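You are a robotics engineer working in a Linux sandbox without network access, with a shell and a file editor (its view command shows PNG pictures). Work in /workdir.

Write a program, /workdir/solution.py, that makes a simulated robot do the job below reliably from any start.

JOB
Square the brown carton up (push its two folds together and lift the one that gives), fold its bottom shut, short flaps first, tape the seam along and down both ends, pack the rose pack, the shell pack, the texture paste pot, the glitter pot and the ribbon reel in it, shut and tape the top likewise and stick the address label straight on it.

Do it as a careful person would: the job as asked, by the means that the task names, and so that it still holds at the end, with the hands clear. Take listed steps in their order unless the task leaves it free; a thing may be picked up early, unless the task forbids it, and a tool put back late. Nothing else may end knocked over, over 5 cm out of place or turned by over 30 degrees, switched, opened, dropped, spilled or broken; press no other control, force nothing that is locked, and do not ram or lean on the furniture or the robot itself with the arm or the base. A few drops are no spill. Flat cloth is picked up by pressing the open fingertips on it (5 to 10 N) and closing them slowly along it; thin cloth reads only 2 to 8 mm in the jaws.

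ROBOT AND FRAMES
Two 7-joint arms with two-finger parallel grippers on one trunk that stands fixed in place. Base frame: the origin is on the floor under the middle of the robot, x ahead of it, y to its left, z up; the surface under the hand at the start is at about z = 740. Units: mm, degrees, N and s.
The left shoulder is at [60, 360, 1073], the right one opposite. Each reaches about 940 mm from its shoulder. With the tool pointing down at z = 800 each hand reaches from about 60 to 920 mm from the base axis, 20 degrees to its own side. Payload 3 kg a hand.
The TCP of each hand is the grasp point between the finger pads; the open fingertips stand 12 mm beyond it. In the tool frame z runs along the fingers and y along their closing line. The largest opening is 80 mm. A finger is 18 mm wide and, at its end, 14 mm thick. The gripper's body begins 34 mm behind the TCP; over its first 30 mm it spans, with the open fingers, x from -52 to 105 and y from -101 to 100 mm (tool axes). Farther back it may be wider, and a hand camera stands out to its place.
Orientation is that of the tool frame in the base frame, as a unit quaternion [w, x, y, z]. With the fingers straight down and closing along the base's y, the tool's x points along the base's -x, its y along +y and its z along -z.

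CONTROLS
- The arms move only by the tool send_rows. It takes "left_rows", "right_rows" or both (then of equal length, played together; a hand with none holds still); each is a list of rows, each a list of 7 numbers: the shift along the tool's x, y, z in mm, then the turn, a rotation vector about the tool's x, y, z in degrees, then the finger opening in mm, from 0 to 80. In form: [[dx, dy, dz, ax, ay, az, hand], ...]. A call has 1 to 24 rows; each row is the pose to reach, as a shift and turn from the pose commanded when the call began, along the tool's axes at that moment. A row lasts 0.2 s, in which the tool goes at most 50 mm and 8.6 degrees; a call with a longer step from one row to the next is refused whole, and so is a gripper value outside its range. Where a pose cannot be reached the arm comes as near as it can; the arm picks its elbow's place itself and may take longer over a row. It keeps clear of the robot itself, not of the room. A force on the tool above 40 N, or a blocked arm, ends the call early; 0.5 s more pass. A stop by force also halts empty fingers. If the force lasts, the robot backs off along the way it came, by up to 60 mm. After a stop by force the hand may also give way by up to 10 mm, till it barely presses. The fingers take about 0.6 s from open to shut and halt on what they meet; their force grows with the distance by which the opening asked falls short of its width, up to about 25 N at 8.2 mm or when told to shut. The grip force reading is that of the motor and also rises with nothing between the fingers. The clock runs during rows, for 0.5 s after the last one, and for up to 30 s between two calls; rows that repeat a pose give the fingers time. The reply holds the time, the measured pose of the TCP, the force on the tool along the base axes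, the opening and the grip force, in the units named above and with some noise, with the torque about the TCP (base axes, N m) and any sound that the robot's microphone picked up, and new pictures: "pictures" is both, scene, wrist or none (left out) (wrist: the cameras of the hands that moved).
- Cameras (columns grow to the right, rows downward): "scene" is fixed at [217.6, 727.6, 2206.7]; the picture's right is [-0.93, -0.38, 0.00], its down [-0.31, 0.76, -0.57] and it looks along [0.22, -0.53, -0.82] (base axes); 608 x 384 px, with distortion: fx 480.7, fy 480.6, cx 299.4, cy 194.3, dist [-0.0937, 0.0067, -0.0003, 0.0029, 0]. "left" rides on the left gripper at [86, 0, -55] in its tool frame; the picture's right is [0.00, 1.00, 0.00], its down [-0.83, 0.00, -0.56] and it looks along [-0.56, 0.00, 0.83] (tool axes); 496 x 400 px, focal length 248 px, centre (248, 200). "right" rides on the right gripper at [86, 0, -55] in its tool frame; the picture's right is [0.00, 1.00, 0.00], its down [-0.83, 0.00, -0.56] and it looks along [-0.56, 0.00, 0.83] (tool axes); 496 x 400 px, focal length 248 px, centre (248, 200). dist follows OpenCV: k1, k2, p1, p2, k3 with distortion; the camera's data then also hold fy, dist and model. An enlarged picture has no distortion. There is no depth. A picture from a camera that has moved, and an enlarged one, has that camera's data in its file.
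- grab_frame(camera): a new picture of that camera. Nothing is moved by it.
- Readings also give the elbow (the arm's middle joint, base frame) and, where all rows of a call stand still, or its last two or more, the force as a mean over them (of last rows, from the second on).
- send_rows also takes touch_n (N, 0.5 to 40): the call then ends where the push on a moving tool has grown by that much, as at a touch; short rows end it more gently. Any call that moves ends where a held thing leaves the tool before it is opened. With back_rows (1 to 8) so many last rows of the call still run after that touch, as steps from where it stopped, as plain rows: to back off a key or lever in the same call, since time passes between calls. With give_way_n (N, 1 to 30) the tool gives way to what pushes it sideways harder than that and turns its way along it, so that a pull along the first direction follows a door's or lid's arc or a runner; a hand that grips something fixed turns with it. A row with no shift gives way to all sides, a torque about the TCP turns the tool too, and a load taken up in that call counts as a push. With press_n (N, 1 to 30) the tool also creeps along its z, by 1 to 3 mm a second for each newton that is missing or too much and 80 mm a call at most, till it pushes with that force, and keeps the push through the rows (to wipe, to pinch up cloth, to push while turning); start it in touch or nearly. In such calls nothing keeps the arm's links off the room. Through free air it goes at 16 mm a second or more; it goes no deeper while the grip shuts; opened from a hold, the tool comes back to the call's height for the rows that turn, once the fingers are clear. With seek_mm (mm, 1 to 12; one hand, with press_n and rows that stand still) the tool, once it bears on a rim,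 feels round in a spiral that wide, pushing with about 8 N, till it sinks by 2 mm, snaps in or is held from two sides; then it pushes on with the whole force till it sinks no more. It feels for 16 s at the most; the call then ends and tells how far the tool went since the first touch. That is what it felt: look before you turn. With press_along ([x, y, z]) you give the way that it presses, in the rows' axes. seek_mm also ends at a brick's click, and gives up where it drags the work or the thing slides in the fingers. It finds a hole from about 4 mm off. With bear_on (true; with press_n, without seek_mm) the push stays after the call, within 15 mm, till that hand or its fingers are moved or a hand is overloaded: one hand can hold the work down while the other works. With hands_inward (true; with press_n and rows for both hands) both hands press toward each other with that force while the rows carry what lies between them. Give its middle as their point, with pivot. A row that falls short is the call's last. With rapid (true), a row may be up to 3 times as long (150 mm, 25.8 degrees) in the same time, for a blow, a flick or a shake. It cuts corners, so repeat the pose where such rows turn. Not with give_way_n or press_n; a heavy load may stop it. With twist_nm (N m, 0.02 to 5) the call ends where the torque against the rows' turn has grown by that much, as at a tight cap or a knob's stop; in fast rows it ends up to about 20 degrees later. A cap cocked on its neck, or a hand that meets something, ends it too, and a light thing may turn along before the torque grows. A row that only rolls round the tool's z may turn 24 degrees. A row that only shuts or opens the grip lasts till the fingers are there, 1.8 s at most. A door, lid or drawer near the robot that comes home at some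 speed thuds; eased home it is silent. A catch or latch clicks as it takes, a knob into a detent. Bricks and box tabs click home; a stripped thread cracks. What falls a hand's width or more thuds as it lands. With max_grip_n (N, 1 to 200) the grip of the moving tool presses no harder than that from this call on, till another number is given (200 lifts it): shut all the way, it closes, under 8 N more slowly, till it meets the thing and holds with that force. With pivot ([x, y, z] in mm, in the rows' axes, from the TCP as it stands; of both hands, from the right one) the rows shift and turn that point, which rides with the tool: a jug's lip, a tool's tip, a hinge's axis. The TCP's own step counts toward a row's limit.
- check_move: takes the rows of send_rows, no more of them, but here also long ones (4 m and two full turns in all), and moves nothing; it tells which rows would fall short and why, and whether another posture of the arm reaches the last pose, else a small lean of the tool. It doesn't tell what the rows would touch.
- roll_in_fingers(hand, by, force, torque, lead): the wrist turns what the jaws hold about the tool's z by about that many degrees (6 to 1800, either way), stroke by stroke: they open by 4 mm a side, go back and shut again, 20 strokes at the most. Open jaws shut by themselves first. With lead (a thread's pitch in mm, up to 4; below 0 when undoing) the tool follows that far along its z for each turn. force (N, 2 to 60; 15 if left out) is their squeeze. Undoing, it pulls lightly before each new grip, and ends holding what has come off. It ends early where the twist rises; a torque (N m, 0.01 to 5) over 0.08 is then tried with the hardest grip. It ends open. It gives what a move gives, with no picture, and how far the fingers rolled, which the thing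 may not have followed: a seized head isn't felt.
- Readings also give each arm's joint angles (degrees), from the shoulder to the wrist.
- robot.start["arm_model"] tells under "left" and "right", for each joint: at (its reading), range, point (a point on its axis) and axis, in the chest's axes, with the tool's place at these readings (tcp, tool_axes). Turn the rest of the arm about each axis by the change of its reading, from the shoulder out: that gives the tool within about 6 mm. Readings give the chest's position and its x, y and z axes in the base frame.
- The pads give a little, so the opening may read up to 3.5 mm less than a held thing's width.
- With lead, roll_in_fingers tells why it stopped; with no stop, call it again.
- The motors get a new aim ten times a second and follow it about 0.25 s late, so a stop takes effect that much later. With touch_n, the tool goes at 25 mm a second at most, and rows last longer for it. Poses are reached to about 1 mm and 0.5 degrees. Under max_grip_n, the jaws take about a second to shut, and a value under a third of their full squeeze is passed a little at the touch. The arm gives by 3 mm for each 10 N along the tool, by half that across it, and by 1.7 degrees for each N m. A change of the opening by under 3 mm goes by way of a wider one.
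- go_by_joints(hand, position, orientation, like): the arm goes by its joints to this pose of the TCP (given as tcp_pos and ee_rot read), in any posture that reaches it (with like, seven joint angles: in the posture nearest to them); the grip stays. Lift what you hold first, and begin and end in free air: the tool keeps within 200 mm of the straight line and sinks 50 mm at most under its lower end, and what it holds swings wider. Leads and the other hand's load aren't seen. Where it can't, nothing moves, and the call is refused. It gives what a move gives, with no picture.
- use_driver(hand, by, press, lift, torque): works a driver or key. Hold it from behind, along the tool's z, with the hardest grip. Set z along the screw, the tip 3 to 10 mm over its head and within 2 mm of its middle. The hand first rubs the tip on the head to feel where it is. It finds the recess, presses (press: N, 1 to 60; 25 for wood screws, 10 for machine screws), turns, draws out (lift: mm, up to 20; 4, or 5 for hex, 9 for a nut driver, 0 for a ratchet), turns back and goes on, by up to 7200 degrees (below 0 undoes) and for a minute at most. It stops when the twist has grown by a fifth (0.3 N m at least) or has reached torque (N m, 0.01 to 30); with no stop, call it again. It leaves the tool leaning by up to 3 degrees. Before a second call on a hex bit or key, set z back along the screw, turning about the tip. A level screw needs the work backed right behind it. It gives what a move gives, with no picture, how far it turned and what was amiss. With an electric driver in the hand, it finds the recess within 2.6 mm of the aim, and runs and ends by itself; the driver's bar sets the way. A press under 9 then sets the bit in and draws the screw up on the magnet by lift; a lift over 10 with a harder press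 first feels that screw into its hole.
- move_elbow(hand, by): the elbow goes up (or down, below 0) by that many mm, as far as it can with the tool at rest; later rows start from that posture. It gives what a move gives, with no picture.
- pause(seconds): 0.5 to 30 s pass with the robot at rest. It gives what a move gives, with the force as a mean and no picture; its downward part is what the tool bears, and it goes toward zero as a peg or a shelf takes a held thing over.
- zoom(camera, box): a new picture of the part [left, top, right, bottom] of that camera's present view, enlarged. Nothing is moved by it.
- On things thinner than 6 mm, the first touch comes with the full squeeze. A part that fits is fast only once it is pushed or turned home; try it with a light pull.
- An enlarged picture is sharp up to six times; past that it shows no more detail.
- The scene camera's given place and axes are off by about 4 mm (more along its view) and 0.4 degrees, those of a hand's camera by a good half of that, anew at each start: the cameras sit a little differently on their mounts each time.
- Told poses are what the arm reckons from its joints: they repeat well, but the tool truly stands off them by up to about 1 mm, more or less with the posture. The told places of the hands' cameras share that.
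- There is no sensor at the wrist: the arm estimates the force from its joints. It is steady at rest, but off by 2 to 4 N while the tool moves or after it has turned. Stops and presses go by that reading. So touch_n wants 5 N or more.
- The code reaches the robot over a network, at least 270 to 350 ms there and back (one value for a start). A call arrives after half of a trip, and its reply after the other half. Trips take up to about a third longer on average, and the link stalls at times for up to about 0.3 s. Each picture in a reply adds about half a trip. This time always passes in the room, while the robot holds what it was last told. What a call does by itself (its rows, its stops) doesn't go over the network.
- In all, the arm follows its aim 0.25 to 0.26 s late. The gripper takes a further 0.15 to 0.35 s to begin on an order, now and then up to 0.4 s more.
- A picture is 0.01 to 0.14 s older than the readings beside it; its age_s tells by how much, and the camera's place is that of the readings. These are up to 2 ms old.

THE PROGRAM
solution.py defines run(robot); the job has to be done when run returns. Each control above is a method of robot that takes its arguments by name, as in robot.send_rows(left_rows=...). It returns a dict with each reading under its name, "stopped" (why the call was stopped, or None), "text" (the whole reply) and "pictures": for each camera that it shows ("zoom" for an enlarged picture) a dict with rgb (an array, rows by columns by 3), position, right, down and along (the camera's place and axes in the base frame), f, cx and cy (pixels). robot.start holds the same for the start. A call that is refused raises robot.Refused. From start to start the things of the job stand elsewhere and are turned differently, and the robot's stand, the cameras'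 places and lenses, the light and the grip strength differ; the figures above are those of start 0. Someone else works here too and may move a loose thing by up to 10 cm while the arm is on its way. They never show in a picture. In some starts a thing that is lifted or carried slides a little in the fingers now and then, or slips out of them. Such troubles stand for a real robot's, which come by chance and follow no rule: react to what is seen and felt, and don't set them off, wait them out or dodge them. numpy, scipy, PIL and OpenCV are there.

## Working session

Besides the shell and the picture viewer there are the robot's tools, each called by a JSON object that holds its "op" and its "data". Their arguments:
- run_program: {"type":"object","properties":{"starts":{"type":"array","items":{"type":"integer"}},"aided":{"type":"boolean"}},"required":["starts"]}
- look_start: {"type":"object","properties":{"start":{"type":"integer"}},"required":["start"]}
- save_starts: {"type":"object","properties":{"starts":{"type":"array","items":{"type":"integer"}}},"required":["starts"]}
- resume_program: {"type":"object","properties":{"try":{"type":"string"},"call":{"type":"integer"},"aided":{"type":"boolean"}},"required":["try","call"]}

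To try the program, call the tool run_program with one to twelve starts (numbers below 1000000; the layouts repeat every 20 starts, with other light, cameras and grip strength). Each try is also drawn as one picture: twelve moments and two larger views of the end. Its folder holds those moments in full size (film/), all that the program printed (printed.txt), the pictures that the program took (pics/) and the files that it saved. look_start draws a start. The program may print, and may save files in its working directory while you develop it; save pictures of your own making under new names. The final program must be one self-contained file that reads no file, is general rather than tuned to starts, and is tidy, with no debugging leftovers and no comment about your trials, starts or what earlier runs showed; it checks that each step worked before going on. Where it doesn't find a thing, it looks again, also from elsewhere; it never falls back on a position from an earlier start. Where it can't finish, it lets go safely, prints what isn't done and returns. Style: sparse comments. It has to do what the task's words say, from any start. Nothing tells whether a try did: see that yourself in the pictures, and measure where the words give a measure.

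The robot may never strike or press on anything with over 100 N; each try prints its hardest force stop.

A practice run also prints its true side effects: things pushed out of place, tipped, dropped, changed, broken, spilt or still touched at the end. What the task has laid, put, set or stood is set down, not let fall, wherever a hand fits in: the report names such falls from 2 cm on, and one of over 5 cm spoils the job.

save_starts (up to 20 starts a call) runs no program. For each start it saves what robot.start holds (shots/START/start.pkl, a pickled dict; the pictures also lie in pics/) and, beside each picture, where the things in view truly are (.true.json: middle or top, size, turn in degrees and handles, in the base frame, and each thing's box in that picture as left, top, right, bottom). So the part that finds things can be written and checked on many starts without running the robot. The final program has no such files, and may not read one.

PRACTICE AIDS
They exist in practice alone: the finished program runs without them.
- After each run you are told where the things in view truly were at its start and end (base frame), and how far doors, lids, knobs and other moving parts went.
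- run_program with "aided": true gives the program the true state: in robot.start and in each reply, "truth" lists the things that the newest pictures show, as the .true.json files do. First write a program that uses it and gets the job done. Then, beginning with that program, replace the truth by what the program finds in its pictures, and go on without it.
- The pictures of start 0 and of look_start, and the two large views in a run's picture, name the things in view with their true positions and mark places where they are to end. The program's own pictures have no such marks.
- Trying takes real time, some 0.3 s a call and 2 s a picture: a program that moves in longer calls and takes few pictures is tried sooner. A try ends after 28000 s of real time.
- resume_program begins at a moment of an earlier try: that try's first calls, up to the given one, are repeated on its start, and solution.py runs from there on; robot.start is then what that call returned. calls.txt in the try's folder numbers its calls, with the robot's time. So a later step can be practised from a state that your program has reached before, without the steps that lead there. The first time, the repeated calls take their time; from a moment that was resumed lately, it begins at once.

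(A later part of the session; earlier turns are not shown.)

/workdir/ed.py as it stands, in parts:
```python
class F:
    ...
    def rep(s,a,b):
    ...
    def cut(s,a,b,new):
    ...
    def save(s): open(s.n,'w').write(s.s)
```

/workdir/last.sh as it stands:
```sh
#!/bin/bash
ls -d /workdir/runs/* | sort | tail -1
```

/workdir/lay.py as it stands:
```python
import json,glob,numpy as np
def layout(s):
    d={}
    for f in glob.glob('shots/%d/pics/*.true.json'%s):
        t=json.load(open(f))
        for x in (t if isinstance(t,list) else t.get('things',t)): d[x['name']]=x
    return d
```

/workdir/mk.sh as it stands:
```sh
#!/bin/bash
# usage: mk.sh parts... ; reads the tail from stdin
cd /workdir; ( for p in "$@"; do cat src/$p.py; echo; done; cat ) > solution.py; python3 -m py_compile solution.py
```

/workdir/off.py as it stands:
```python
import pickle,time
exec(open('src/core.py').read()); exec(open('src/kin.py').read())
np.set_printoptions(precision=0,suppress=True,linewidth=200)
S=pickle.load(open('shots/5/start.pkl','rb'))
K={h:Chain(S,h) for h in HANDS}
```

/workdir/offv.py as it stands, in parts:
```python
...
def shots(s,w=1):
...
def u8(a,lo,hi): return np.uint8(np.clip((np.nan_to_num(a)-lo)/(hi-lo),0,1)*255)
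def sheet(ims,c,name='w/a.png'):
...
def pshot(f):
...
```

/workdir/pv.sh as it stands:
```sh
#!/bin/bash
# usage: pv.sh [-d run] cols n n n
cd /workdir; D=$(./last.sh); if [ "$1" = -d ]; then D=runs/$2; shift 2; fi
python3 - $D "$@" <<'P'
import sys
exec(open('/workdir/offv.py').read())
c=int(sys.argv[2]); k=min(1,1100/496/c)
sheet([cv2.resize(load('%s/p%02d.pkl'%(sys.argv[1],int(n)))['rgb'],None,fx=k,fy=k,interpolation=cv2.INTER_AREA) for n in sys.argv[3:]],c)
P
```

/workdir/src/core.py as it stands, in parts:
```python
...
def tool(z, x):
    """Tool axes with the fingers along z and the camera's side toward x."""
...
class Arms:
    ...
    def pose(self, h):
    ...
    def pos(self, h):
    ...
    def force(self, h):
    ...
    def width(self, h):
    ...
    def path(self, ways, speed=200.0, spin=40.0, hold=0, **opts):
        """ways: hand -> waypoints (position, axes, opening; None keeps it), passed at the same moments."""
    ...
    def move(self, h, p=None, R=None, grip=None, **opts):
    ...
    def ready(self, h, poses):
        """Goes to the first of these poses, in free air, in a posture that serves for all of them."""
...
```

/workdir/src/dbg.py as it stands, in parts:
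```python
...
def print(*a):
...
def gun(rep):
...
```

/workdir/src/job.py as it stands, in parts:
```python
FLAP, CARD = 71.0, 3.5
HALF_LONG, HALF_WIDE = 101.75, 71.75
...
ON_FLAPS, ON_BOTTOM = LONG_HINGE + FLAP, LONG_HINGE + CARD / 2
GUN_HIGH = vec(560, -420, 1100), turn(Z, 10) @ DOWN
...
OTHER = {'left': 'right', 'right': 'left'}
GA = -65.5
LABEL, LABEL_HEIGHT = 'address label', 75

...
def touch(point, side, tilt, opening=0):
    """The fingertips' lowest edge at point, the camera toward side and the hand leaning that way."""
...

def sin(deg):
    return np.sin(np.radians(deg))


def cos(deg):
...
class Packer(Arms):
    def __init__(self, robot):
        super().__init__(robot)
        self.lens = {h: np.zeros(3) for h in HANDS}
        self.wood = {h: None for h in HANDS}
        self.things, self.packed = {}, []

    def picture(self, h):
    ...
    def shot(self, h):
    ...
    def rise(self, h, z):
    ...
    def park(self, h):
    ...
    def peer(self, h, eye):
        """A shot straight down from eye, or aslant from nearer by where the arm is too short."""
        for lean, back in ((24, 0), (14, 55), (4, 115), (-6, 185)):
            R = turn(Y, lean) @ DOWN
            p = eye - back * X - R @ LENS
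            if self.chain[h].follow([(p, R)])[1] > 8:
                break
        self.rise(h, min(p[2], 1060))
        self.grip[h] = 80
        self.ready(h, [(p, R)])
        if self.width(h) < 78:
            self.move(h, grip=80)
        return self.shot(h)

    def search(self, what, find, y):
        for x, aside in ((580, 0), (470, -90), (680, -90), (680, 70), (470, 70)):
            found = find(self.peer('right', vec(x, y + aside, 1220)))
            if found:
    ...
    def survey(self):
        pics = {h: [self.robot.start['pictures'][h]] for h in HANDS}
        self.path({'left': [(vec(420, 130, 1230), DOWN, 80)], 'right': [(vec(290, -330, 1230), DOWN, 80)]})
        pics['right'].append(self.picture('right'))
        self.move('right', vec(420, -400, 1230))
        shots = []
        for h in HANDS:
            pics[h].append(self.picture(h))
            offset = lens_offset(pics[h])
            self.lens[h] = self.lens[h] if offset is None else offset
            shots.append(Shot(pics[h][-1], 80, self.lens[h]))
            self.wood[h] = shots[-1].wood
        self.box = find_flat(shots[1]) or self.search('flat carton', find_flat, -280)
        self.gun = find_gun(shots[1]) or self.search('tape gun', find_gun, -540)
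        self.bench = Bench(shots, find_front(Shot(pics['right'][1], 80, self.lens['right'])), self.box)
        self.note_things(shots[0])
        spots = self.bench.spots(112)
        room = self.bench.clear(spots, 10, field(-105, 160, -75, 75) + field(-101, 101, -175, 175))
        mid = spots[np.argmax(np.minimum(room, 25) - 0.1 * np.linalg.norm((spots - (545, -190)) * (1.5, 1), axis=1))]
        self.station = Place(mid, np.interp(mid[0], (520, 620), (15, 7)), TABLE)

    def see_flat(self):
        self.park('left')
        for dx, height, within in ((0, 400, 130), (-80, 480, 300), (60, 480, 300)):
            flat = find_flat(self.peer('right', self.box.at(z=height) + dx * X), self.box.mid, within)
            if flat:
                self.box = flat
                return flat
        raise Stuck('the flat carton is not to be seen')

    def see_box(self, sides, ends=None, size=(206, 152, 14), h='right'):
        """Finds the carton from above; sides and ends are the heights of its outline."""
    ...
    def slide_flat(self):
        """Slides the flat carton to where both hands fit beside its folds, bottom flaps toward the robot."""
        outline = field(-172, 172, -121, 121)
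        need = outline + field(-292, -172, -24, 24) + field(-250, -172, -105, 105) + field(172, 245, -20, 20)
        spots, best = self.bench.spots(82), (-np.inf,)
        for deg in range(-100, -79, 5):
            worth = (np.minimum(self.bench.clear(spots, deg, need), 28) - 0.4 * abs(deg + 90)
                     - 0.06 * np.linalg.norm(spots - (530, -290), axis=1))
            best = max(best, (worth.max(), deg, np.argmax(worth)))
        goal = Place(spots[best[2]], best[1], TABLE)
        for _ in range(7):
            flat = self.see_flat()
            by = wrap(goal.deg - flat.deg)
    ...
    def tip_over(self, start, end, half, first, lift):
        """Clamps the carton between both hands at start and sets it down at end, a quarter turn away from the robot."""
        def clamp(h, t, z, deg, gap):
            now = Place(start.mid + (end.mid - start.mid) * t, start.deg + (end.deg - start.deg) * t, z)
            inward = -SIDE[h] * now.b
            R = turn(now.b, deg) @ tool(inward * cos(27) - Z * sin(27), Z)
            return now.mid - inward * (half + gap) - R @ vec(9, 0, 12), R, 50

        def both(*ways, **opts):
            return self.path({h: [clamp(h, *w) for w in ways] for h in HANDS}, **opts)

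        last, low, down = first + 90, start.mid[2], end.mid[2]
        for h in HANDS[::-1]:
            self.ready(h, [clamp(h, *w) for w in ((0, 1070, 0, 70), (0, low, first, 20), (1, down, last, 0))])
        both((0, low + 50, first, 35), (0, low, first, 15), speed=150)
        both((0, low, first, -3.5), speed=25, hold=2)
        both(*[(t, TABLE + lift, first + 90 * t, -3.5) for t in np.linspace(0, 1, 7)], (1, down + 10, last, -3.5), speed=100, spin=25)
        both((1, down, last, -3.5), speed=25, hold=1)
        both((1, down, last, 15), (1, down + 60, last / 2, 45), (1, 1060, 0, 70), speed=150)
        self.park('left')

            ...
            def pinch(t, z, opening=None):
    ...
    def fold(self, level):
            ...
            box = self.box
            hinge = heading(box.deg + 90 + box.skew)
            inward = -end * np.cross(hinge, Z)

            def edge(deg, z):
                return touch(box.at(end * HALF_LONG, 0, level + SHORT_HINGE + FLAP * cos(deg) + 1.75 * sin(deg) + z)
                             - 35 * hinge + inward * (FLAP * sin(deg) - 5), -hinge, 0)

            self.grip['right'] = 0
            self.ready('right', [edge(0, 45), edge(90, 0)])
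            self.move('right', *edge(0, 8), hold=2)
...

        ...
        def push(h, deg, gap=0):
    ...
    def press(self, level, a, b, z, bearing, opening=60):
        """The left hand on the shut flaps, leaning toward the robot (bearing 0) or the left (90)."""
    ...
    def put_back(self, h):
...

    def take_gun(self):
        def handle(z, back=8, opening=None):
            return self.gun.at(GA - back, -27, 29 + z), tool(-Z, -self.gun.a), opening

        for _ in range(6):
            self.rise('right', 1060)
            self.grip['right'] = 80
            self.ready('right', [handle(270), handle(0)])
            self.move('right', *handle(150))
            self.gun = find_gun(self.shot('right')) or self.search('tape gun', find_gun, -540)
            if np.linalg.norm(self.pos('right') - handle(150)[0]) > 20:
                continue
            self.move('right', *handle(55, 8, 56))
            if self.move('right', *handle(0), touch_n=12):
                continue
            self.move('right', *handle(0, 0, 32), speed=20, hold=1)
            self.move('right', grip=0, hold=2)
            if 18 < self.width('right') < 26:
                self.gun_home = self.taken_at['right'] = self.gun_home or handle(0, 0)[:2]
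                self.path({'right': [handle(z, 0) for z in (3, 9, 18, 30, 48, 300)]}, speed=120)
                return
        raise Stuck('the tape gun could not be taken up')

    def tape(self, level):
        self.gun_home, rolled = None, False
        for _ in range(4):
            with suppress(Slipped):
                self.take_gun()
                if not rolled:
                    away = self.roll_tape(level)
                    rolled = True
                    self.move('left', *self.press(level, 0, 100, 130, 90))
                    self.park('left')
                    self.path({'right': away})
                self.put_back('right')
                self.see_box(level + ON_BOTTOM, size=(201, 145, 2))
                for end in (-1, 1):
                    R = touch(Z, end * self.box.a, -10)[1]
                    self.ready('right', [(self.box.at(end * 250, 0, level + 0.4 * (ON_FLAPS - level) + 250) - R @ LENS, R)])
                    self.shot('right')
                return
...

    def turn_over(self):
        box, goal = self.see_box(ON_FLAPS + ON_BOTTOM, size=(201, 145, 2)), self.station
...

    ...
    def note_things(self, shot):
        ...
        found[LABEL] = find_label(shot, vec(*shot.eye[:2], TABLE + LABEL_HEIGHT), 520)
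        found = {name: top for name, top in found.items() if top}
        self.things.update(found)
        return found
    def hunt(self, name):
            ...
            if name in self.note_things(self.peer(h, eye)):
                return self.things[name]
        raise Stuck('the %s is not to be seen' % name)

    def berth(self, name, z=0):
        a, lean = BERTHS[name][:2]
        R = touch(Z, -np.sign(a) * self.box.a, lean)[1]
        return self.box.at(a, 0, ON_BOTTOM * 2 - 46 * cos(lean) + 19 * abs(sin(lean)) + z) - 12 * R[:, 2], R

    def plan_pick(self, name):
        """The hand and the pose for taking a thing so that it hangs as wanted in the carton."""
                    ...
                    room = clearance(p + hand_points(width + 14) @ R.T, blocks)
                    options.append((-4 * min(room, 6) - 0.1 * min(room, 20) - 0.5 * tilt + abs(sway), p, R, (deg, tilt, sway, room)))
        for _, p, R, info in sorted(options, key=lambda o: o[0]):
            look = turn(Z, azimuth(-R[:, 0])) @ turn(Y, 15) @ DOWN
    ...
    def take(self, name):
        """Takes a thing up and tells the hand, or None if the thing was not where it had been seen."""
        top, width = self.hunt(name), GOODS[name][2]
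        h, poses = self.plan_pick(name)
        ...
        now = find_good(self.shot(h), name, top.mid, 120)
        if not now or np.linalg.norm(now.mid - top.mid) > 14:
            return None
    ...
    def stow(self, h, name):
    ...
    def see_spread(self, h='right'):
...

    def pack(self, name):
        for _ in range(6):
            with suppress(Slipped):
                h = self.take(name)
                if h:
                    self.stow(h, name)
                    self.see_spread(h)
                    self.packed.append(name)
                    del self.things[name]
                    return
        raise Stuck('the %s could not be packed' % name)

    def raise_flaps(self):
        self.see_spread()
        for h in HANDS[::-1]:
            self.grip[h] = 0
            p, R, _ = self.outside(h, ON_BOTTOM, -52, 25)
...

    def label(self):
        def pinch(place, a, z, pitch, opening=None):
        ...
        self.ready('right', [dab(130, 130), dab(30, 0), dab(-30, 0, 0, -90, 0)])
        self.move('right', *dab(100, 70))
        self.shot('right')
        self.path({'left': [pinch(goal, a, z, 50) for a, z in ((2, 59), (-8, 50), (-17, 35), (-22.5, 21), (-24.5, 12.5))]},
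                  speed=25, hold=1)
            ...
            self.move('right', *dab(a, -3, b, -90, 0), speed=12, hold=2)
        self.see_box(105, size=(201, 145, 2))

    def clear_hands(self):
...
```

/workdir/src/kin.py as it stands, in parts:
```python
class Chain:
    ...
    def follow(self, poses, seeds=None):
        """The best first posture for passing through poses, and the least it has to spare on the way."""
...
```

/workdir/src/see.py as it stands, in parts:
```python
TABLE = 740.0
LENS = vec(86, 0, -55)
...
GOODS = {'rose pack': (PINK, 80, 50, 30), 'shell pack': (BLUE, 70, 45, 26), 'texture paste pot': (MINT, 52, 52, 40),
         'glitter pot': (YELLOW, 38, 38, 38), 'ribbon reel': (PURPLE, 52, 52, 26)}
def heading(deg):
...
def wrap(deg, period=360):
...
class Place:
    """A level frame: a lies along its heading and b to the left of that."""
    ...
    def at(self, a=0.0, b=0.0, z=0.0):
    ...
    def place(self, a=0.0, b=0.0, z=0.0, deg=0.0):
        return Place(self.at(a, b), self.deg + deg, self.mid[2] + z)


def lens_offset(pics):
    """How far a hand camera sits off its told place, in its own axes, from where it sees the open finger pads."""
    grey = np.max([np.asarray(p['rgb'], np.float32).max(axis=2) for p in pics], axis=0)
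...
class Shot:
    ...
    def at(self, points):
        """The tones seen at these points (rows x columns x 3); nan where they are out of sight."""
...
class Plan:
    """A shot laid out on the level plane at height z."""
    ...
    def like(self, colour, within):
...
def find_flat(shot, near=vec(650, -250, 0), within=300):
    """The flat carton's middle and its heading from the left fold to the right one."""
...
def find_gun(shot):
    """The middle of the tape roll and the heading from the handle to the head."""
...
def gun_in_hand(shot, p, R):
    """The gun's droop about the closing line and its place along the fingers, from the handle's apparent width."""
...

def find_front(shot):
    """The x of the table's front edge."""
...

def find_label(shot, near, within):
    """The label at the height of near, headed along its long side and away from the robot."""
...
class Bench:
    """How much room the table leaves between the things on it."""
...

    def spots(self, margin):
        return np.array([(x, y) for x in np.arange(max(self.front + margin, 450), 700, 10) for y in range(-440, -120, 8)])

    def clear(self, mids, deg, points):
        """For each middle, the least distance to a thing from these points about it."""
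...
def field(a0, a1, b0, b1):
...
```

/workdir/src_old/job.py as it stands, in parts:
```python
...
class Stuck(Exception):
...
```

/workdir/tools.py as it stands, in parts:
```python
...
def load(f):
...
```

{"op": "resume_program", "data": {"try": "053_start2", "call": 103, "aided": true}}

```text
start 2: the program ran to its end; ended at 280 s after 30 calls; force stops 0; side effects: ck carton back bottom is still touched; ck carton front bottom is still touched; ck gun is still touched; picture: runs/060_start2/film.png
truly, at the start (base frame, mm): brown carton middle [667.0, -186.0, 742.0], turned -88.0 degrees; rose pack middle [526.0, 189.0, 761.0], turned -105.0 degrees; brown carton inside top [622.0, -188.0, 813.0], turned -88.0 degrees; shell pack middle [496.0, 73.0, 759.0], turned -105.0 degrees; texture paste pot middle [618.0, 186.0, 766.0], turned -105.0 degrees; glitter pot middle [598.0, 109.0, 765.0], turned -105.0 degrees; ribbon reel middle [578.0, 31.0, 759.0], turned -105.0 degrees; address label middle [735.0, 115.0, 815.0], turned -71.0 degrees; order board middle [555.0, 120.0, 743.0], turned -105.0 degrees; brown carton back bottom flap middle [586.0, -330.0, 751.0], turned to 0.0 degrees (shut 90.0, open 0.0); brown carton right bottom flap middle [591.0, -360.0, 744.0], turned to -0.0 degrees (shut 90.0, open 0.0); brown carton front bottom flap middle [581.0, -190.0, 742.0], turned to 0.0 degrees (shut 90.0, open 0.0); label feeder middle [771.0, 128.0, 777.0], turned -71.0 degrees; brown carton left bottom flap middle [583.0, -160.0, 748.0], turned to 0.0 degrees (shut 90.0, open 0.0); brown carton back wall middle [672.0, -326.0, 751.0], turned to 178.0 degrees (shut 90.0, open 0.0); brown carton right wall middle [674.0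, -356.0, 744.0], turned to 2.0 degrees (shut 90.0, open 0.0)
truly, at the end (base frame, mm): brown carton middle [565.0, -266.0, 861.0], turned 10.0 degrees; rose pack middle [526.0, 189.0, 761.0], turned -105.0 degrees; shell pack middle [496.0, 73.0, 759.0], turned -105.0 degrees; brown carton left bottom flap middle [490.0, -208.0, 908.0], turned to 89.7 degrees (shut 90.0, open 0.0); teal tape gun middle [739.0, -163.0, 1147.0], turned 114.0 degrees; brown carton left wall middle [455.0, -212.0, 861.0], turned to 87.5 degrees (shut 90.0, open 0.0); brown carton front bottom flap middle [559.0, -231.0, 912.0], turned to 89.8 degrees (shut 90.0, open 0.0); brown carton back bottom flap middle [552.0, -159.0, 912.0], turned to 90.0 degrees (shut 90.0, open 0.0); brown carton back wall middle [546.0, -123.0, 861.0], turned to 92.5 degrees (shut 90.0, open 0.0); brown carton right bottom flap middle [620.0, -182.0, 908.0], turned to 89.7 degrees (shut 90.0, open 0.0); brown carton left top flap middle [455.0, -212.0, 779.0], turned to 0.0 degrees (shut 90.0, open 0.0); brown carton front top flap middle [565.0, -264.0, 775.0], turned to 2.2 degrees (shut 90.0, open 0.0); brown carton right wall middle [656.0, -177.0, 861.0], turned to 87.5 degrees (shut 90.0, open 0.0); order board middle [555.0, 120.0, 743.0], turned -105.0 degrees; carton leaflet middle [933.0, -232.0, 873.0], turned -91.0 degrees
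truly, parts that move: brown carton back bottom flap turns from 90 (shut) to 0 (open) degrees: 0 at the start, 0 to 90 on the way, 90 at the end; brown carton right bottom flap turns from 90 (shut) to 0 (open) degrees: -0 at the start, -0 to 89.7 on the way, 89.7 at the end; brown carton front bottom flap turns from 90 (shut) to 0 (open) degrees: 0 at the start, 0 to 89.9 on the way, 89.8 at the end; brown carton left bottom flap turns from 90 (shut) to 0 (open) degrees: 0 at the start, 0 to 89.7 on the way, 89.7 at the end; brown carton back wall turns from 90 (shut) to 0 (open) degrees: 178 at the start, 92.1 to 178 on the way, 92.5 at the end; brown carton right wall turns from 90 (shut) to 0 (open) degrees: 2 at the start, 2 to 87.7 on the way, 87.5 at the end; brown carton left wall turns from 90 (shut) to 0 (open) degrees: 87.9 at the start, 87.5 to 87.9 on the way, 87.5 at the end; brown carton left top flap turns from 90 (shut) to 0 (open) degrees: 0 at the start, 0 to 0 on the way, 0 at the end
```

```bash
cd /workdir && grep -v "^  \. \|moved" $(./last.sh)/log.txt
```

```text
  p1 right tape/take_gun
    gun [625.0, -529.0, 769.0] [[532.0, -547.0, 769.0]] 0.0 0
[659.8 -518.8 740. ] 0.0
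  p2 right tape/take_gun
    gun [631.0, -529.0, 769.0] [[538.0, -546.0, 769.0]] 0.0 0
  p3 right tape/roll_tape
    in hand (np.float64(1.285994289730645), np.float64(-0.3127212163785309)) (array([-28.6, 16.6, 0.6]), 90) grip 19.8
R 123 F -0.9 -3.6 M -0.10 L 0.3 w 22.0
R 114 F 1.4 -4.6 M -0.63 L -0.5 w 22.0
R 111 F 2.3 -4.8 M -0.66 L -0.7 w 22.0
R 108 F 2.0 -4.5 M -0.60 L -1.3 w 22.3
R 105 F 3.2 -3.9 M -0.65 L -1.5 w 22.5
R 102 F 4.2 -4.1 M -0.68 L -1.7 w 22.7
R 99 F 4.5 -4.5 M -0.75 L -1.8 w 23.0
R 96 F 4.7 -4.1 M -0.92 L -1.9 w 23.2
R 93 F 4.6 -4.6 M -0.86 L -1.5 w 23.7
R z16 F 3.2 -4.7 M -0.61 L -2.0 w 23.7 heard: rip
R z32 F 1.9 -5.0 M -0.59 L -2.3 w 23.7 heard: rip
R z48 F 2.3 -4.5 M -0.59 L -3.1 w 23.7 heard: rip
R off F -1.2 -4.0 M -0.04 L -2.5 w 22.0
R up F -2.1 -4.5 M 0.01 L -2.3 w 22.0 heard: snap
FAILED tape1 Stuck('x') tape:850/roll_tape:1361
      true [555. -195. 861.] az 10 up 1.00 th 88 B ft=2 
      true [555. -195. 861.] az 10 up 1.00 th 88 B ft=2 
      true [555. -195. 861.] az 10 up 1.00 th 88 B ft=2 
```

```bash
cd /workdir && python3 - <<'E'
exec(open('offv.py').read()); exec(open('src/job.py').read())
ims=[]
np.set_printoptions(precision=2)
for f,end in (('059_start2/p09',-1),('059_start2/p10',1),('057_start2/p04',-1)):
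    sh,p=pshot(f); box=Place(p['near']['mid'],p['near']['deg'],TABLE); H=ON_FLAPS+ON_BOTTOM
    s,b=np.meshgrid(np.arange(-100,110,1.),np.arange(-80,80,1.),indexing='ij')
    P=box.mid+box.a*end*(HALF_LONG+1.75+np.minimum(s,0))[...,None]+box.b*b[...,None]+Z*(H-np.maximum(s,0))[...,None]
    t=sh.at(P); w=t[...,1]-t[...,2]
    ims+=[u8(t[...,0],-1.2,.6),u8(w,-.2,1.2),u8(t[...,1],-.1,.5)]
    for ch in (w,t[...,1]):
        d=np.nanmean(ch[:,68:92],axis=1)-np.nanmean(np.c_[ch[:,20:42],ch[:,118:140]],axis=1)
        print(f,d[::10])
sheet([cv2.resize(i,None,fx=.75,fy=1) for i in ims],9)
E
```

```text
059_start2/p09 [ 0.57  0.55  0.54  0.5   0.48  0.45  0.38  0.32  0.25  0.19  0.06  1.17  1.23  1.12  1.21  1.12  0.85  0.   -0.03  0.01  0.03]
059_start2/p09 [ 0.18  0.17  0.18  0.17  0.17  0.16  0.15  0.13  0.11  0.1   0.04  0.26  0.27  0.27  0.27  0.26  0.21  0.   -0.01 -0.01  0.02]
059_start2/p10 [0.75 0.75 0.8  0.81 0.88 0.88 0.87 0.9  0.93 0.92 0.07 0.08 0.01 0.03 0.03 0.03 0.02 0.01 0.01 0.01 0.05]
059_start2/p10 [ 0.2   0.2   0.2   0.2   0.21  0.21  0.21  0.22  0.22  0.22  0.03  0.03  0.    0.    0.01  0.    0.   -0.    0.    0.    0.02]
057_start2/p04 [ 0.56  0.56  0.53  0.49  0.48  0.44  0.38  0.32  0.25  0.21  0.04  1.11  1.16  1.16  0.65 -0.01  0.   -0.02 -0.02 -0.01  0.01]
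057_start2/p04 [ 0.18  0.18  0.18  0.17  0.17  0.16  0.14  0.13  0.11  0.11  0.04  0.26  0.28  0.27  0.19 -0.    0.   -0.   -0.01 -0.    0.  ]
```

View /workdir/w/a.png

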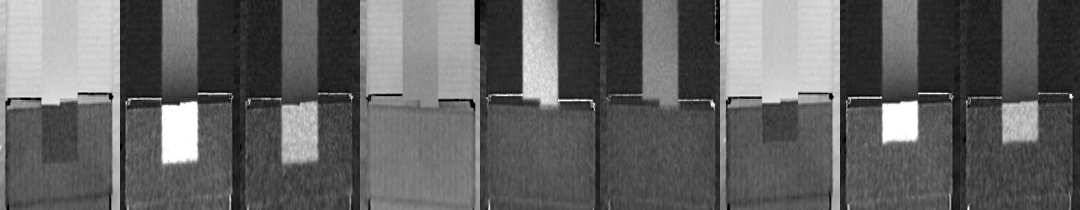

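```bash
cd /workdir && python3 - <<'E'
exec(open('off.py').read()); exec(open('src/see.py').read()); exec(open('src/job.py').read())
B=pickle.load(open('w/benches.pkl','rb')); print(type(B), type(B[0]), B[0].keys() if isinstance(B[0],dict) else [type(x) for x in B[0]] if isinstance(B[0],tuple) else B[0].__dict__.keys())
E
cat ed.py; ls sv | head -5; cat w/tv.py | head -30
```

```text
<class 'list'> <class 'tuple'> [<class 'dict'>, <class 'tuple'>, <class 'tuple'>]
class F:
    def __init__(s,n): s.n='/workdir/src/%s.py'%n; s.s=open(s.n).read()
    def rep(s,a,b):
        assert s.s.count(a)>=1,a
        s.s=s.s.replace(a,b); s.save(); return s
    def cut(s,a,b,new):
        i=s.s.index(a); j=s.s.index(b,i+1) if b else len(s.s)
        s.s=s.s[:i]+new+s.s[j:]; s.save(); return s
    def add(s,new): s.s+=new; s.save(); return s
    def save(s): open(s.n,'w').write(s.s)
a0_0.pkl
a0_1.pkl
a0_10.pkl
a0_11.pkl
a0_12.pkl
from tools import *
import subprocess
D=subprocess.check_output('./last.sh').decode().strip(); print(open(D+'/log.txt').read())
p=load(D+'/s.pkl'); c,a,b=pickle.load(open(D+'/c.pkl','rb'))
im=ortho(p,c-a*103.5+[0,0,52.5],-b,[0,0,-1],(-90,90),(-20,120),2)
Image.fromarray(grid(im,(-90,90),(-20,120),2,20)).save('w/a.png')
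```

```bash
cd /workdir && python3 - <<'E'
exec(open('off.py').read()); exec(open('src/see.py').read()); exec(open('src/job.py').read())
B=pickle.load(open('w/benches.pkl','rb'))
def roller(box,level,a,z,lean,b=0):
    head, back = box.a * sin(lean) - Z * cos(lean), box.a * cos(lean) + Z * sin(lean)
    return box.at(a, b, level + z) - 166.5 * head + 32.5 * back, tool(box.b, -head)
ch=K['right']; done=set()
for s,(d,*_) in enumerate(B):
    b=Bench.__new__(Bench); b.__dict__=d
    spots=b.spots(112); spots=spots[spots[:,0]>535]
    room=b.clear(spots,13,field(-105,140,-75,75)+field(-101,101,-175,175))
    k=np.argmax(np.minimum(room,25)-0.1*np.linalg.norm((spots-(555,-190))*(1.5,1),axis=1)); mid=spots[k]
    key=tuple(np.round(mid/15))
    if key in done and room[k]>24: continue
    done.add(key); row=[]
    for az in (8,11,14,17):
        box=Place(mid,az,TABLE); o=[]
        for level in (ON_FLAPS,ON_BOTTOM):
            P=[GUN_HIGH]+[roller(box,level,*w) for w in ((125, 255 - level, 30, -100),(135,110,0,-20),(115,0,0),(96,67,30),(-98,67,45),(-116,65,65),(-123,50,78),(-110,8,78),(-125,8,40))]
            o.append('%3.0f'%ch.follow(P)[1])
        p,R=roller(box,level,-123,50,78)
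        row.append('/'.join(o)+' %3.0f'%np.linalg.norm((p+R[:,0]*129)[:2]-(60,-360)))
    print(s,b.front,mid,'room %.0f'%room[k],' | '.join(row))
E
```

```text
Traceback (most recent call last):
  File "<stdin>", line 10, in <module>
  File "<string>", line 288, in clear
AttributeError: 'Bench' object has no attribute 'low'
```

```bash
cd /workdir && cat > w/mkb.py <<'E'
exec(open('offv.py').read())
out=[]
for s in range(20):
    sh=shots(s); flat=find_flat(sh[1]); b=Bench(sh[:2],find_front(sh[2]),flat); out.append(b.__dict__)
pickle.dump(out,open('w/benches.pkl','wb'))
E
python3 - < w/mkb.py; cat > w/sta.py <<'E'
exec(open('off.py').read()); exec(open('src/see.py').read()); exec(open('src/job.py').read())
B=pickle.load(open('w/benches.pkl','rb'))
def roller(box,level,a,z,lean,b=0):
    head, back = box.a * sin(lean) - Z * cos(lean), box.a * cos(lean) + Z * sin(lean)
    return box.at(a, b, level + z) - 166.5 * head + 32.5 * back, tool(box.b, -head)
ch=K['right']; done=set()
for s,d in enumerate(B):
    b=Bench.__new__(Bench); b.__dict__=d
    spots=b.spots(112); spots=spots[spots[:,0]>535]
    room=b.clear(spots,13,field(-105,140,-75,75)+field(-101,101,-175,175))
    k=np.argmax(np.minimum(room,25)-0.1*np.linalg.norm((spots-(555,-190))*(1.5,1),axis=1)); mid=spots[k]
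    key=tuple(np.round(mid/15))
    if key in done and room[k]>24: continue
    done.add(key); row=[]
    for az in (8,11,14,17):
        box=Place(mid,az,TABLE); o=[]
        for level in (ON_FLAPS,ON_BOTTOM):
            P=[GUN_HIGH]+[roller(box,level,*w) for w in ((125, 255 - level, 30, -100),(135,110,0,-20),(115,0,0),(96,67,30),(-98,67,45),(-116,65,65),(-123,50,78),(-110,8,78),(-125,8,40))]
            o.append('%3.0f'%ch.follow(P)[1])
        p,R=roller(box,level,-123,50,78)
        row.append('/'.join(o)+' %3.0f'%np.linalg.norm((p+R[:,0]*129)[:2]-(60,-360)))
    print(s,b.front,mid,'room %.0f'%room[k],' | '.join(row))
E
python3 - < w/sta.py
```

```text
0 223.0 [ 550 -280] room 28  11/ 15  92 |  15/ 18  92 |  18/ 21  98 |  22/ 24 109
1 223.0 [ 550 -192] room 53   3/  8 143 |   6/ 11 129 |  10/ 14 119 |  13/ 17 114
2 223.0 [ 550 -208] room 28   4/  9 130 |   8/ 12 119 |  11/ 15 111 |  14/ 18 108
3 223.0 [ 580 -304] room 26  18/ 21 119 |  20/ 21 124 |  18/ 19 134 |  16/ 17 146Traceback (most recent call last):
  File "<stdin>", line 9, in <module>
IndexError: too many indices for array: array is 1-dimensional, but 2 were indexed
```

```bash
cd /workdir && sed -i "s/find_front(sh\[2\])/pickle.load(open('w\/stations.pkl','rb'))[s]['front']/" w/mkb.py && python3 - < w/mkb.py; python3 - < w/sta.py
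```

```text
0 447.0 [ 559. -280.] room 30  12/ 16 100 |  16/ 19 101 |  19/ 22 107 |  21/ 22 118
1 397.0 [ 559. -192.] room 58   5/ 10 148 |   8/ 12 136 |  11/ 15 127 |  14/ 18 122
2 397.0 [ 559. -208.] room 30   6/ 10 137 |   9/ 13 126 |  12/ 16 119 |  16/ 19 116
3 449.0 [ 571. -304.] room 25  17/ 20 110 |  20/ 22 115 |  20/ 21 125 |  18/ 19 138
6 499.0 [ 611. -288.] room 26  16/ 17 150 |  14/ 15 153 |  11/ 12 160 |   8/  9 170
10 401.0 [ 573. -264.] room 25  13/ 16 118 |  16/ 20 117 |  20/ 22 120 |  19/ 20 127
15 295.0 [ 540 -200] room 12   2/  7 130 |   5/ 10 117 |   9/ 13 107 |  12/ 16 101
18 499.0 [ 611. -248.] room 26  17/ 19 160 |  16/ 16 157 |  13/ 14 158 |  10/ 11 164
```

```bash
cd /workdir && python3 - <<'E'
from ed import F
f=F('job')
f.rep("GA = -65.5\n","")
f.cut("        spots = self.bench.spots(112)\n","    def see_flat","""        spots = self.bench.spots(112, 540)
        room = self.bench.clear(spots, 13, field(-105, 140, -75, 75) + field(-101, 101, -175, 175))
        mid = spots[np.argmax(np.minimum(room, 25) - 0.1 * np.linalg.norm((spots - (552, -190)) * (1.5, 1), axis=1))]
        self.station = Place(mid, np.interp(mid[0], (550, 620), (15, 9)), TABLE)

""")
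f.rep("self.bench.spots(82)","self.bench.spots(82, 450)")
f.cut("    def take_gun(self):","    def turn_over",'''    def take_gun(self):
        """Takes the gun by its handle with a finger against the roll, which keeps it from turning in the grip."""
        def handle(a, z, opening=None):
            return self.gun.at(a, -27, 29 + z), tool(-Z, -self.gun.a), opening

        for _ in range(6):
            self.rise('right', 1060)
            self.grip['right'] = 80
            self.ready('right', [handle(-73, 270), handle(-73, 0)])
            self.move('right', *handle(-73, 150))
            self.gun = find_gun(self.shot('right')) or self.search('tape gun', find_gun, -540)
            if np.linalg.norm(self.pos('right') - handle(-73, 150)[0]) > 20:
                continue
            self.move('right', *handle(-73, 55, 56))
            if self.move('right', *handle(-73, 0), touch_n=12):
                continue
            self.move('right', *handle(-68, 0, 24.5), speed=20, hold=3)
            self.move('right', *handle(-55, 0), speed=15, hold=1)
            self.move('right', grip=0, hold=2)
            if 18 < self.width('right') < 26:
                self.gun_home = self.taken_at['right'] = self.gun_home or handle(-61, 0)[:2]
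                self.path({'right': [handle(-55, z) for z in (3, 9, 18, 30, 48, 300)]}, speed=120)
                return
            self.move('right', grip=56, hold=2)
        raise Stuck('the tape gun could not be taken up')

    def tape(self, level):
        for again in range(3):
            if again:
                self.ready('left', [self.press(level, *w) for w in ((-72, 0, 120, 40), (-72, 0, 0, 40), (0, 58, 0, 90))])
                self.path({'left': [self.press(level, -72, 0, z, 40) for z in (20, -7)]}, speed=50, hold=1)
            self.use_gun(level)
            self.see_box(level + ON_BOTTOM, size=(201, 145, 2))
            if all(self.see_tape(level, end) for end in (-1, 1)):
                return
            self.park('right')
        raise Stuck('the tape does not stick')

    def see_tape(self, level, end):
        R = touch(Z, end * self.box.a, -10)[1]
        self.ready('right', [(self.box.at(end * 250, 0, 300 + 0.6 * level) - R @ LENS, R)])
        return is_taped(self.shot('right'), self.box.place(z=level + ON_BOTTOM), end)

    def use_gun(self, level):
        rolled = False
        for _ in range(4):
            with suppress(Slipped):
                self.take_gun()
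                if not rolled:
                    away = self.roll_tape(level)
                    rolled = True
                    self.move('left', *self.press(level, 0, 100, 130, 90))
                    self.park('left')
                    self.path({'right': away})
                return self.put_back('right')
        raise Stuck('the tape gun keeps slipping')

    def roll_tape(self, level):
        """Rolls the tape up the far end, along the seam and down the near end, cuts it, and tells the way back."""
        box, droop, out = self.box, 0, 0

        def roller(a, z, lean, b=0):
            head, back = box.a * sin(lean) - Z * cos(lean), box.a * cos(lean) + Z * sin(lean)
            R = tool(box.b * cos(droop) + head * sin(droop), -head)
            return box.at(a, b, level + z) - 166 * head + 32.5 * back - out * box.b, R, 0

        def roll(*ways, speed=50):
            self.path({'right': [roller(*w) for w in ways]}, speed=speed, spin=20, hold=2)
            return self.force('right')

        self.path({'right': [GUN_HIGH, roller(125, 255 - level, 30, -100), roller(135, 110, 0, -20)]})
        seen = gun_in_hand(self.shot('right'), *self.pose('right'))
        if not seen or seen[0] > 5:
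            # The side of the carton pushes a drooped head straight.
            self.path({'right': [roller(60, 110, 0, -175), roller(60, 25, 0, -175)]})
            roll((60, 25, 0, -101))
            self.path({'right': [roller(60, 25, 0, -130), roller(60, 110, 0, -130), roller(135, 110, 0)]}, speed=120)
            seen = gun_in_hand(self.shot('right'), *self.pose('right'))
        if not seen:
            raise Stuck('the tape gun sits askew in the fingers')
        droop, out = seen
        roll((135, 80, 0), (128, -6, 0), speed=120)
        # At both ends the way lies inside the wall: the gun gives in the grip, and that sets the push.
        roll((96, -6, 0), (88, 48, 0), speed=35)
        idle = roll((100, 60, 8), (108, 78, 22), (96, 78, 30))
        if not self.move('right', *roller(96, 48, 30), touch_n=7, speed=15):
            raise Stuck('the roller does not meet the flaps')
        top = self.pos('right')[2] - roller(96, 0, 30)[0][2] - 2.5
        for a, lean in ((96, 30), (55, 30), (5, 35), (-45, 40), (-98, 45)):
            top += np.clip(0.3 * ((roll((a, top, lean)) - idle)[2] - 8), -2.5, 6)
            if a == 55:
                self.path({'left': [self.press(level, *w) for w in ((-72, 0, 20, 40), (-50, 55, 20, 65), (0, 58, 20, 90))]}, speed=100)
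                self.move('left', *self.press(level, 0, 58, -10, 90), speed=40, hold=1)
        roll((-105, top + 4, 48), (-116, top + 3, 65), (-123, top - 10, 78), speed=80)
        roll((-123, top - 14, 78), (-112, top - 14, 78), (-107, top - 56, 78), speed=25)
        roll((-114, top - 56, 42), (-145, top - 50, 42), (-145, 130, 30), speed=100)
        return [roller(125, 255 - level, 30, -100), GUN_HIGH]

''')
f.rep("        self.things, self.packed = {}, []\n","        self.things, self.packed, self.gun_home = {}, [], None\n")
g=F('see')
g.rep("""    def spots(self, margin):
        return np.array([(x, y) for x in np.arange(max(self.front + margin, 450), 700, 10)""","""    def spots(self, margin, nearest):
        return np.array([(x, y) for x in np.arange(max(self.front + margin, nearest), 700, 10)""")
g.rep("def find_front(shot):",'''def is_taped(shot, top, end):
    """Whether tape lies on that half of the seam and runs at least 35 mm down that end."""
    def stripe(points):
        tone = shot.at(np.array(points)[:, None] + np.arange(-60, 61, 2)[:, None] * top.b)
        return np.nanmedian(tone[:, 23:38], axis=1) - np.nanmedian(tone[:, np.r_[:11, -11:0]], axis=1)

    seam = stripe([top.at(end * a) for a in range(0, 90, 3)])
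    tail = stripe([top.at(end * (HALF_LONG + CARD / 2), 0, -z) for z in range(14, 36, 3)])
    return np.mean(np.linalg.norm(seam, axis=1) > 0.1) > 0.8 and np.all(tail[:, 1] - tail[:, 2] > 0.2)


def find_front(shot):''')
E
python3 - <<'E'
exec(open('offv.py').read()); exec(open('src/job.py').read())
for f,end in (('059_start2/p09',-1),('059_start2/p10',1),('057_start2/p04',-1),('057_start2/p05',1)):
    sh,p=pshot(f); box=Place(p['near']['mid'],p['near']['deg'],TABLE); print(f,is_taped(sh,box.place(z=ON_FLAPS+ON_BOTTOM),end))
E
grep "^  p" runs/056_start2/log.txt | sed -n '10,60p' | awk '{printf "%s %s %s; ", $1,substr($2,1,1),$3}'; ./pv.sh -d 056_start2 3 14 15 16 33 34 40
```

```text
059_start2/p09 True
059_start2/p10 False
057_start2/p04 True
057_start2/p05 False
p10 r spread/see_spread/see_box/see_box; p11 l pack/take/hunt; p12 l pack/take/hunt; p13 r pack/take; p14 r pack/stow; p15 r pack/stow; p16 r pack/see_spread/see_box/see_box; p17 l pack/take/hunt; p18 l pack/take; p19 l pack/stow; p20 l pack/stow; p21 l pack/see_spread/see_box/see_box; p22 l pack/take/hunt; p23 l pack/take; p24 l pack/stow; p25 l pack/stow; p26 l pack/see_spread/see_box/see_box; p27 l pack/take/hunt; p28 l pack/take; p29 l pack/take/hunt; p30 l pack/take/hunt; p31 l pack/take/hunt; p32 l pack/take; p33 l pack/stow; p34 l pack/stow; p35 l pack/see_spread/see_box/see_box; p36 l pack/take/hunt; p37 l pack/take; p38 l pack/stow; p39 l pack/stow; p40 l pack/see_spread/see_box/see_box; p41 r raise_flaps/see_spread/see_box/see_box; p42 r raise_flaps/see_box/see_box; p43 r fold/see_box/see_box; p44 r fold/see_box/see_box; p45 r fold/see_box/see_box; p46 r tape/take_gun; p47 r tape/roll_tape; p48 r tape/see_box/see_box; p49 r tape; p50 r tape; p51 l label/hunt; p52 l label; p53 r label; p54 r label/see_box/see_box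; 
```

View /workdir/w/a.png

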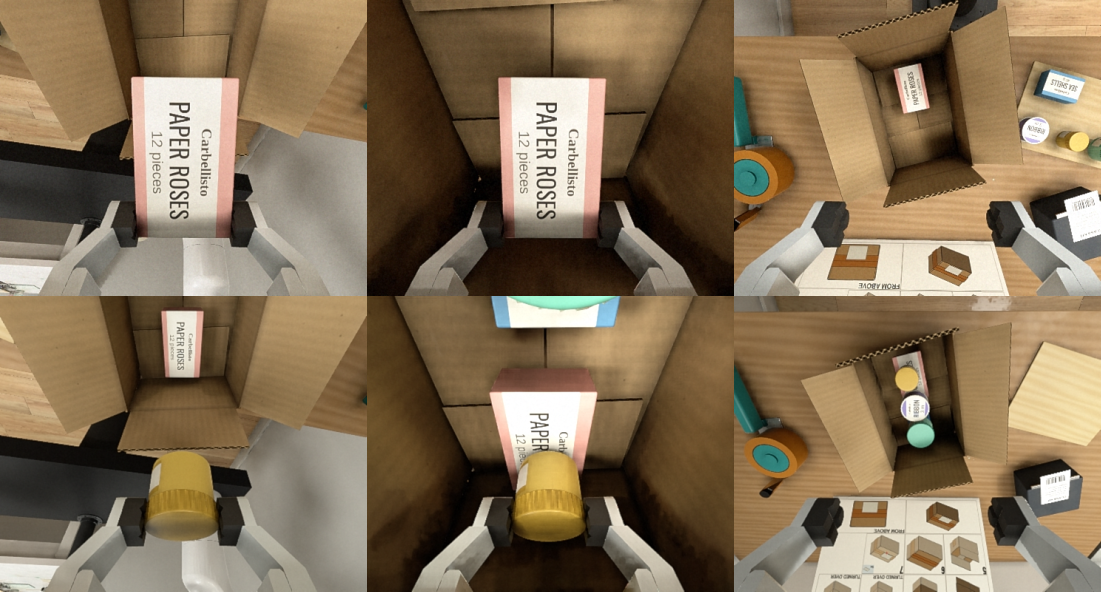

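```bash
cd /workdir && python3 - <<'E'
exec(open('offv.py').read()); exec(open('src/job.py').read())
for n in (10,16,21,26,35,40,41):
    sh,p=pshot('056_start2/p%02d'%n); box=Place(p['near']['mid'],p['near']['deg'],TABLE)
    plan=Plan(sh,TABLE+50,box.mid-130,box.mid+130,1.0); d=plan.points-box.mid
    ins=(np.abs(d@box.a)<100)&(np.abs(d@box.b)<70)
    print(n,[[int(cv2.erode(np.uint8(plan.like(c[0],w)&ins),np.ones((2,2))).sum()) for w in (.14,.2)] for c in GOODS.values()], int(((plan.blue-plan.red>0.2)&ins).sum()))
E
./pv.sh -d 056_start2 2 51 52 53 54
```

```text
10 [[76, 279], [0, 0], [0, 0], [59, 1696], [0, 1]] 233
16 [[1121, 2175], [0, 0], [0, 0], [20, 945], [0, 0]] 3488
21 [[1511, 2913], [704, 854], [0, 0], [9, 867], [0, 5]] 7723
26 [[1397, 2439], [193, 263], [2495, 2731], [95, 1395], [0, 0]] 8747
35 [[1096, 2598], [205, 275], [2485, 2705], [1081, 2870], [0, 0]] 7291
40 [[1034, 2767], [46, 63], [2539, 2748], [1138, 3269], [312, 561]] 8139
41 [[923, 2218], [94, 139], [2337, 2477], [727, 2801], [307, 534]] 7740
```

View /workdir/w/a.png

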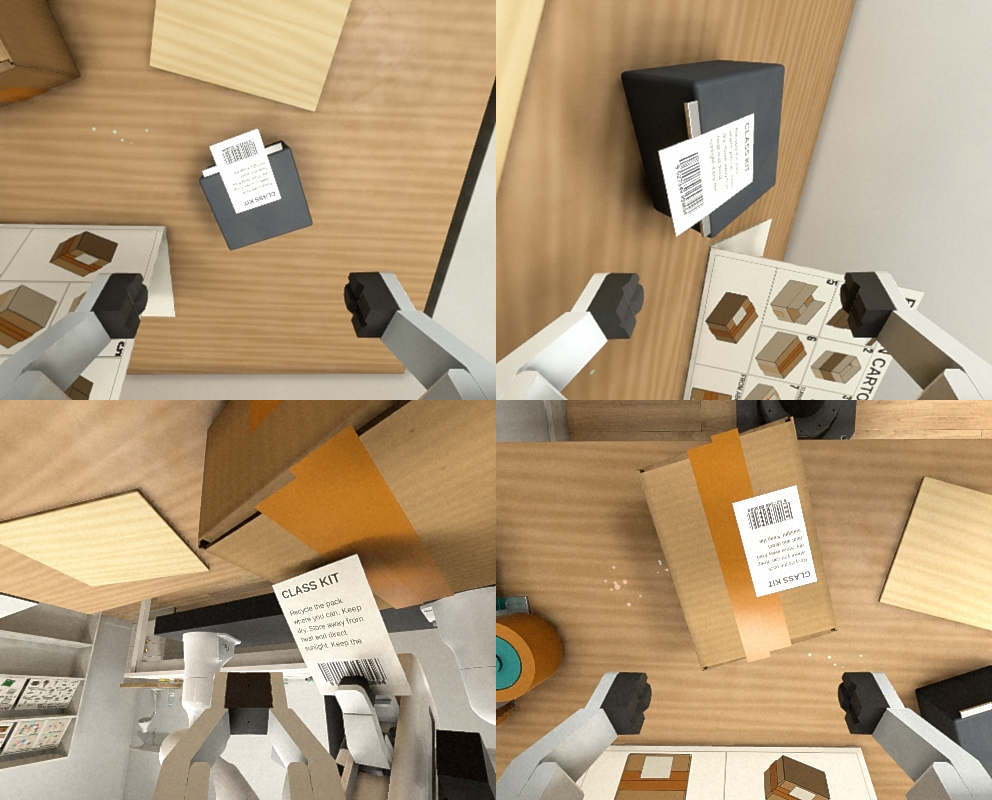

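```bash
cd /workdir && python3 - <<'E'
from ed import F
f=F('job')
f.rep("""        found = {name: top for name, top in found.items() if top}
""","""        found = {name: top for name, top in found.items() if top and np.linalg.norm((top.mid - self.box.mid)[:2]) > 105}
""")
f.rep("""                return self.things[name]
        raise Stuck('the %s is not to be seen' % name)
""","""                return self.things[name]
        return None

    def find(self, name):
        top = self.hunt(name)
        if not top:
            raise Stuck('the %s is not to be seen' % name)
        return top
""")
f.rep("top, width = self.hunt(name), GOODS[name][2]","top, width = self.find(name), GOODS[name][2]")
f.rep("""                    options.append((-4 * min(room, 6) - 0.1 * min(room, 20) - 0.5 * tilt + abs(sway), p, R, (deg, tilt, sway, room)))
        for _, p, R, info in""","""                    options.append((-4 * min(room, 6) - 0.1 * min(room, 20) - 0.5 * tilt + abs(sway), p, R))
        for _, p, R in""")
f.rep("""speed=150)
        self.shot(h)
""","""speed=150)
""")
f.rep("""        self.shot(h)
        del self.taken_at[h]
        self.move(h, grip=GOODS[name][2] + 8, hold=3)
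        self.move(h, *self.berth(name, 190))
""","""        held = self.width(h) > 20
        del self.taken_at[h]
        self.move(h, grip=GOODS[name][2] + 8, hold=3)
        self.move(h, *self.berth(name, 190))
        return held
""")
f.cut("    def pack(self, name):","    def raise_flaps","""    def pack(self, name):
        for _ in range(6):
            h, stowed = 'right', False
            with suppress(Slipped):
                h = self.take(name)
                if not h:
                    continue
                stowed = self.stow(h, name)
            self.see_spread(h)
            if lies_in(self.view, self.box, name) or stowed and not self.hunt(name):
                self.packed.append(name)
                del self.things[name]
                return
        raise Stuck('the %s could not be packed' % name)

""")
f.cut("    def label(self):","        self.grip['right'] = 0\n        self.ready('right', [dab","""    def peel(self, goal):
        for _ in range(5):
            sheet = self.find(LABEL)
            self.ready('left', [nip(sheet, -70, 200, 35), nip(sheet, -70, 0, 35), nip(sheet, -12, 140, 35),
                                nip(goal, 0, 110, 50), nip(goal, -24, 11, 50)])
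            self.move('left', *nip(sheet, -70, 70, 35))
            if not sheet.near(find_label(self.shot('left'), sheet.mid, 130), 10):
                continue
            self.move('left', *nip(sheet, -70, 0, 35, 36), speed=100)
            self.move('left', *nip(sheet, -30, 0, 35), speed=40)
            self.path({'left': [nip(sheet, -28, 7, 35, 20), nip(sheet, -28, 8, 35, 5)]}, speed=20, hold=3)
            self.move('left', grip=0, hold=5, give_way_n=4)
            self.path({'left': [nip(sheet, a, z, 35) for a, z in ((-27, 14), (-24, 24), (-19, 36), (-13, 52))]}, speed=25)
            self.move('left', *nip(sheet, -12, 140, 35), speed=150)
            if not sheet.near(find_label(self.shot('left'), sheet.mid, 130), 10):
                return
        raise Stuck('the label does not come off its feeder')

    def label(self):
        def dab(a, z, b=0, bearing=-45, tilt=35):
            return touch(goal.at(a, b, z), heading(goal.deg + bearing), tilt)

        goal = self.box.place(-3, 33, 2 * ON_BOTTOM)
        self.peel(goal)
        self.path({'left': [nip(goal, 2, 110, 50), nip(goal, 2, 70, 50)]}, speed=150)
""")
i=f.s.index("    def label(self):"); f.s=f.s[:i]+f.s[i:].replace('pinch(','nip('); f.save()
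f.rep("""        self.move('right', *dab(100, 70))
        self.shot('right')
""","""        self.move('right', *dab(100, 70))
""")
f.rep("""        self.see_box(105, size=(201, 145, 2))
""","""        self.see_box(2 * ON_BOTTOM, size=(201, 145, 2))
        sheet = find_label(self.view, goal.mid, 130)
        if not goal.near(sheet, 30) or abs(wrap(sheet.deg - self.box.deg, 180)) > 5:
            raise Stuck('the label does not lie straight on the carton')
""")
f.rep("def sin(deg):","""def nip(sheet, a, z, pitch, opening=None):
    \"\"\"The fingertips above and below a level sheet, pointing along it and down by pitch.\"\"\"
    R = tool(sheet.a * cos(pitch) - Z * sin(pitch), sheet.b)
    return sheet.at(a, 0, z) - 12 * R[:, 2], R, opening


def sin(deg):""")
g=F('see')
g.rep("""self.mid[2] + z)
""","""self.mid[2] + z)

    def near(self, other, within):
        return other is not None and np.linalg.norm(other.mid - self.mid) < within
""")
f.rep("if not now or np.linalg.norm(now.mid - top.mid) > 14:","if not top.near(now, 14):")
g.rep("def find_label(",'''def lies_in(shot, box, name):
    plan = Plan(shot, TABLE + 50, box.mid - 130, box.mid + 130, 1.0)
    inside = np.all(np.abs((plan.points - box.mid) @ np.c_[box.a, box.b]) < (100, 70), axis=2)
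    return cv2.erode(np.uint8(plan.like(GOODS[name][0], 0.14) & inside), np.ones((2, 2))).sum() > 220


def find_label(''')
E
grep -n "def label" -A32 src/job.py | head -50; cat w/full.py; ./mk.sh core kin see job dbg spy < w/full.py
```

```text
594:    def label(self):
595-        def dab(a, z, b=0, bearing=-45, tilt=35):
596-            return touch(goal.at(a, b, z), heading(goal.deg + bearing), tilt)
597-
598-        goal = self.box.place(-3, 33, 2 * ON_BOTTOM)
599-        self.peel(goal)
600-        self.path({'left': [nip(goal, 2, 110, 50), nip(goal, 2, 70, 50)]}, speed=150)
601-        self.grip['right'] = 0
602-        self.ready('right', [dab(130, 130), dab(30, 0), dab(-30, 0, 0, -90, 0)])
603-        self.move('right', *dab(100, 70))
604-        self.path({'left': [nip(goal, a, z, 50) for a, z in ((2, 59), (-8, 50), (-17, 35), (-22.5, 21), (-24.5, 12.5))]},
605-                  speed=25, hold=1)
606-        self.path({'right': [dab(60, 25), dab(28, 8)]}, speed=80)
607-        self.move('right', *dab(28, -3), speed=15, hold=2)
608-        self.move('left', *nip(goal, -21, 16, 50, 10), hold=3)
609-        self.move('left', *nip(goal, -55, 28, 50), speed=20)
610-        self.path({'left': [nip(goal, -70, 60, 50), nip(goal.place(0, 260), -70, 150, 50)]})
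611-        self.park('left')
612-        for a, b in ((0, 14), (-30, 14), (-30, -14), (0, -14), (30, -14), (30, 14)):
613-            self.path({'right': [(self.aim['right'][0] + 14 * Z,), dab(a, 6, b, -90, 0)]}, speed=80, hold=1)
614-            self.move('right', *dab(a, -3, b, -90, 0), speed=12, hold=2)
615-        self.see_box(2 * ON_BOTTOM, size=(201, 145, 2))
616-        sheet = find_label(self.view, goal.mid, 130)
617-        if not goal.near(sheet, 30) or abs(wrap(sheet.deg - self.box.deg, 180)) > 5:
618-            raise Stuck('the label does not lie straight on the carton')
619-
620-    def clear_hands(self):
621-        for h in HANDS * 2:
622-            with suppress(Stuck, self.robot.Refused):
623-                self.put_back(h)
624-                self.park(h)
625-
626-    def steps(self):
def run(robot):
    A=Spy(robot)
    if steps(A): A.clear_hands()
```

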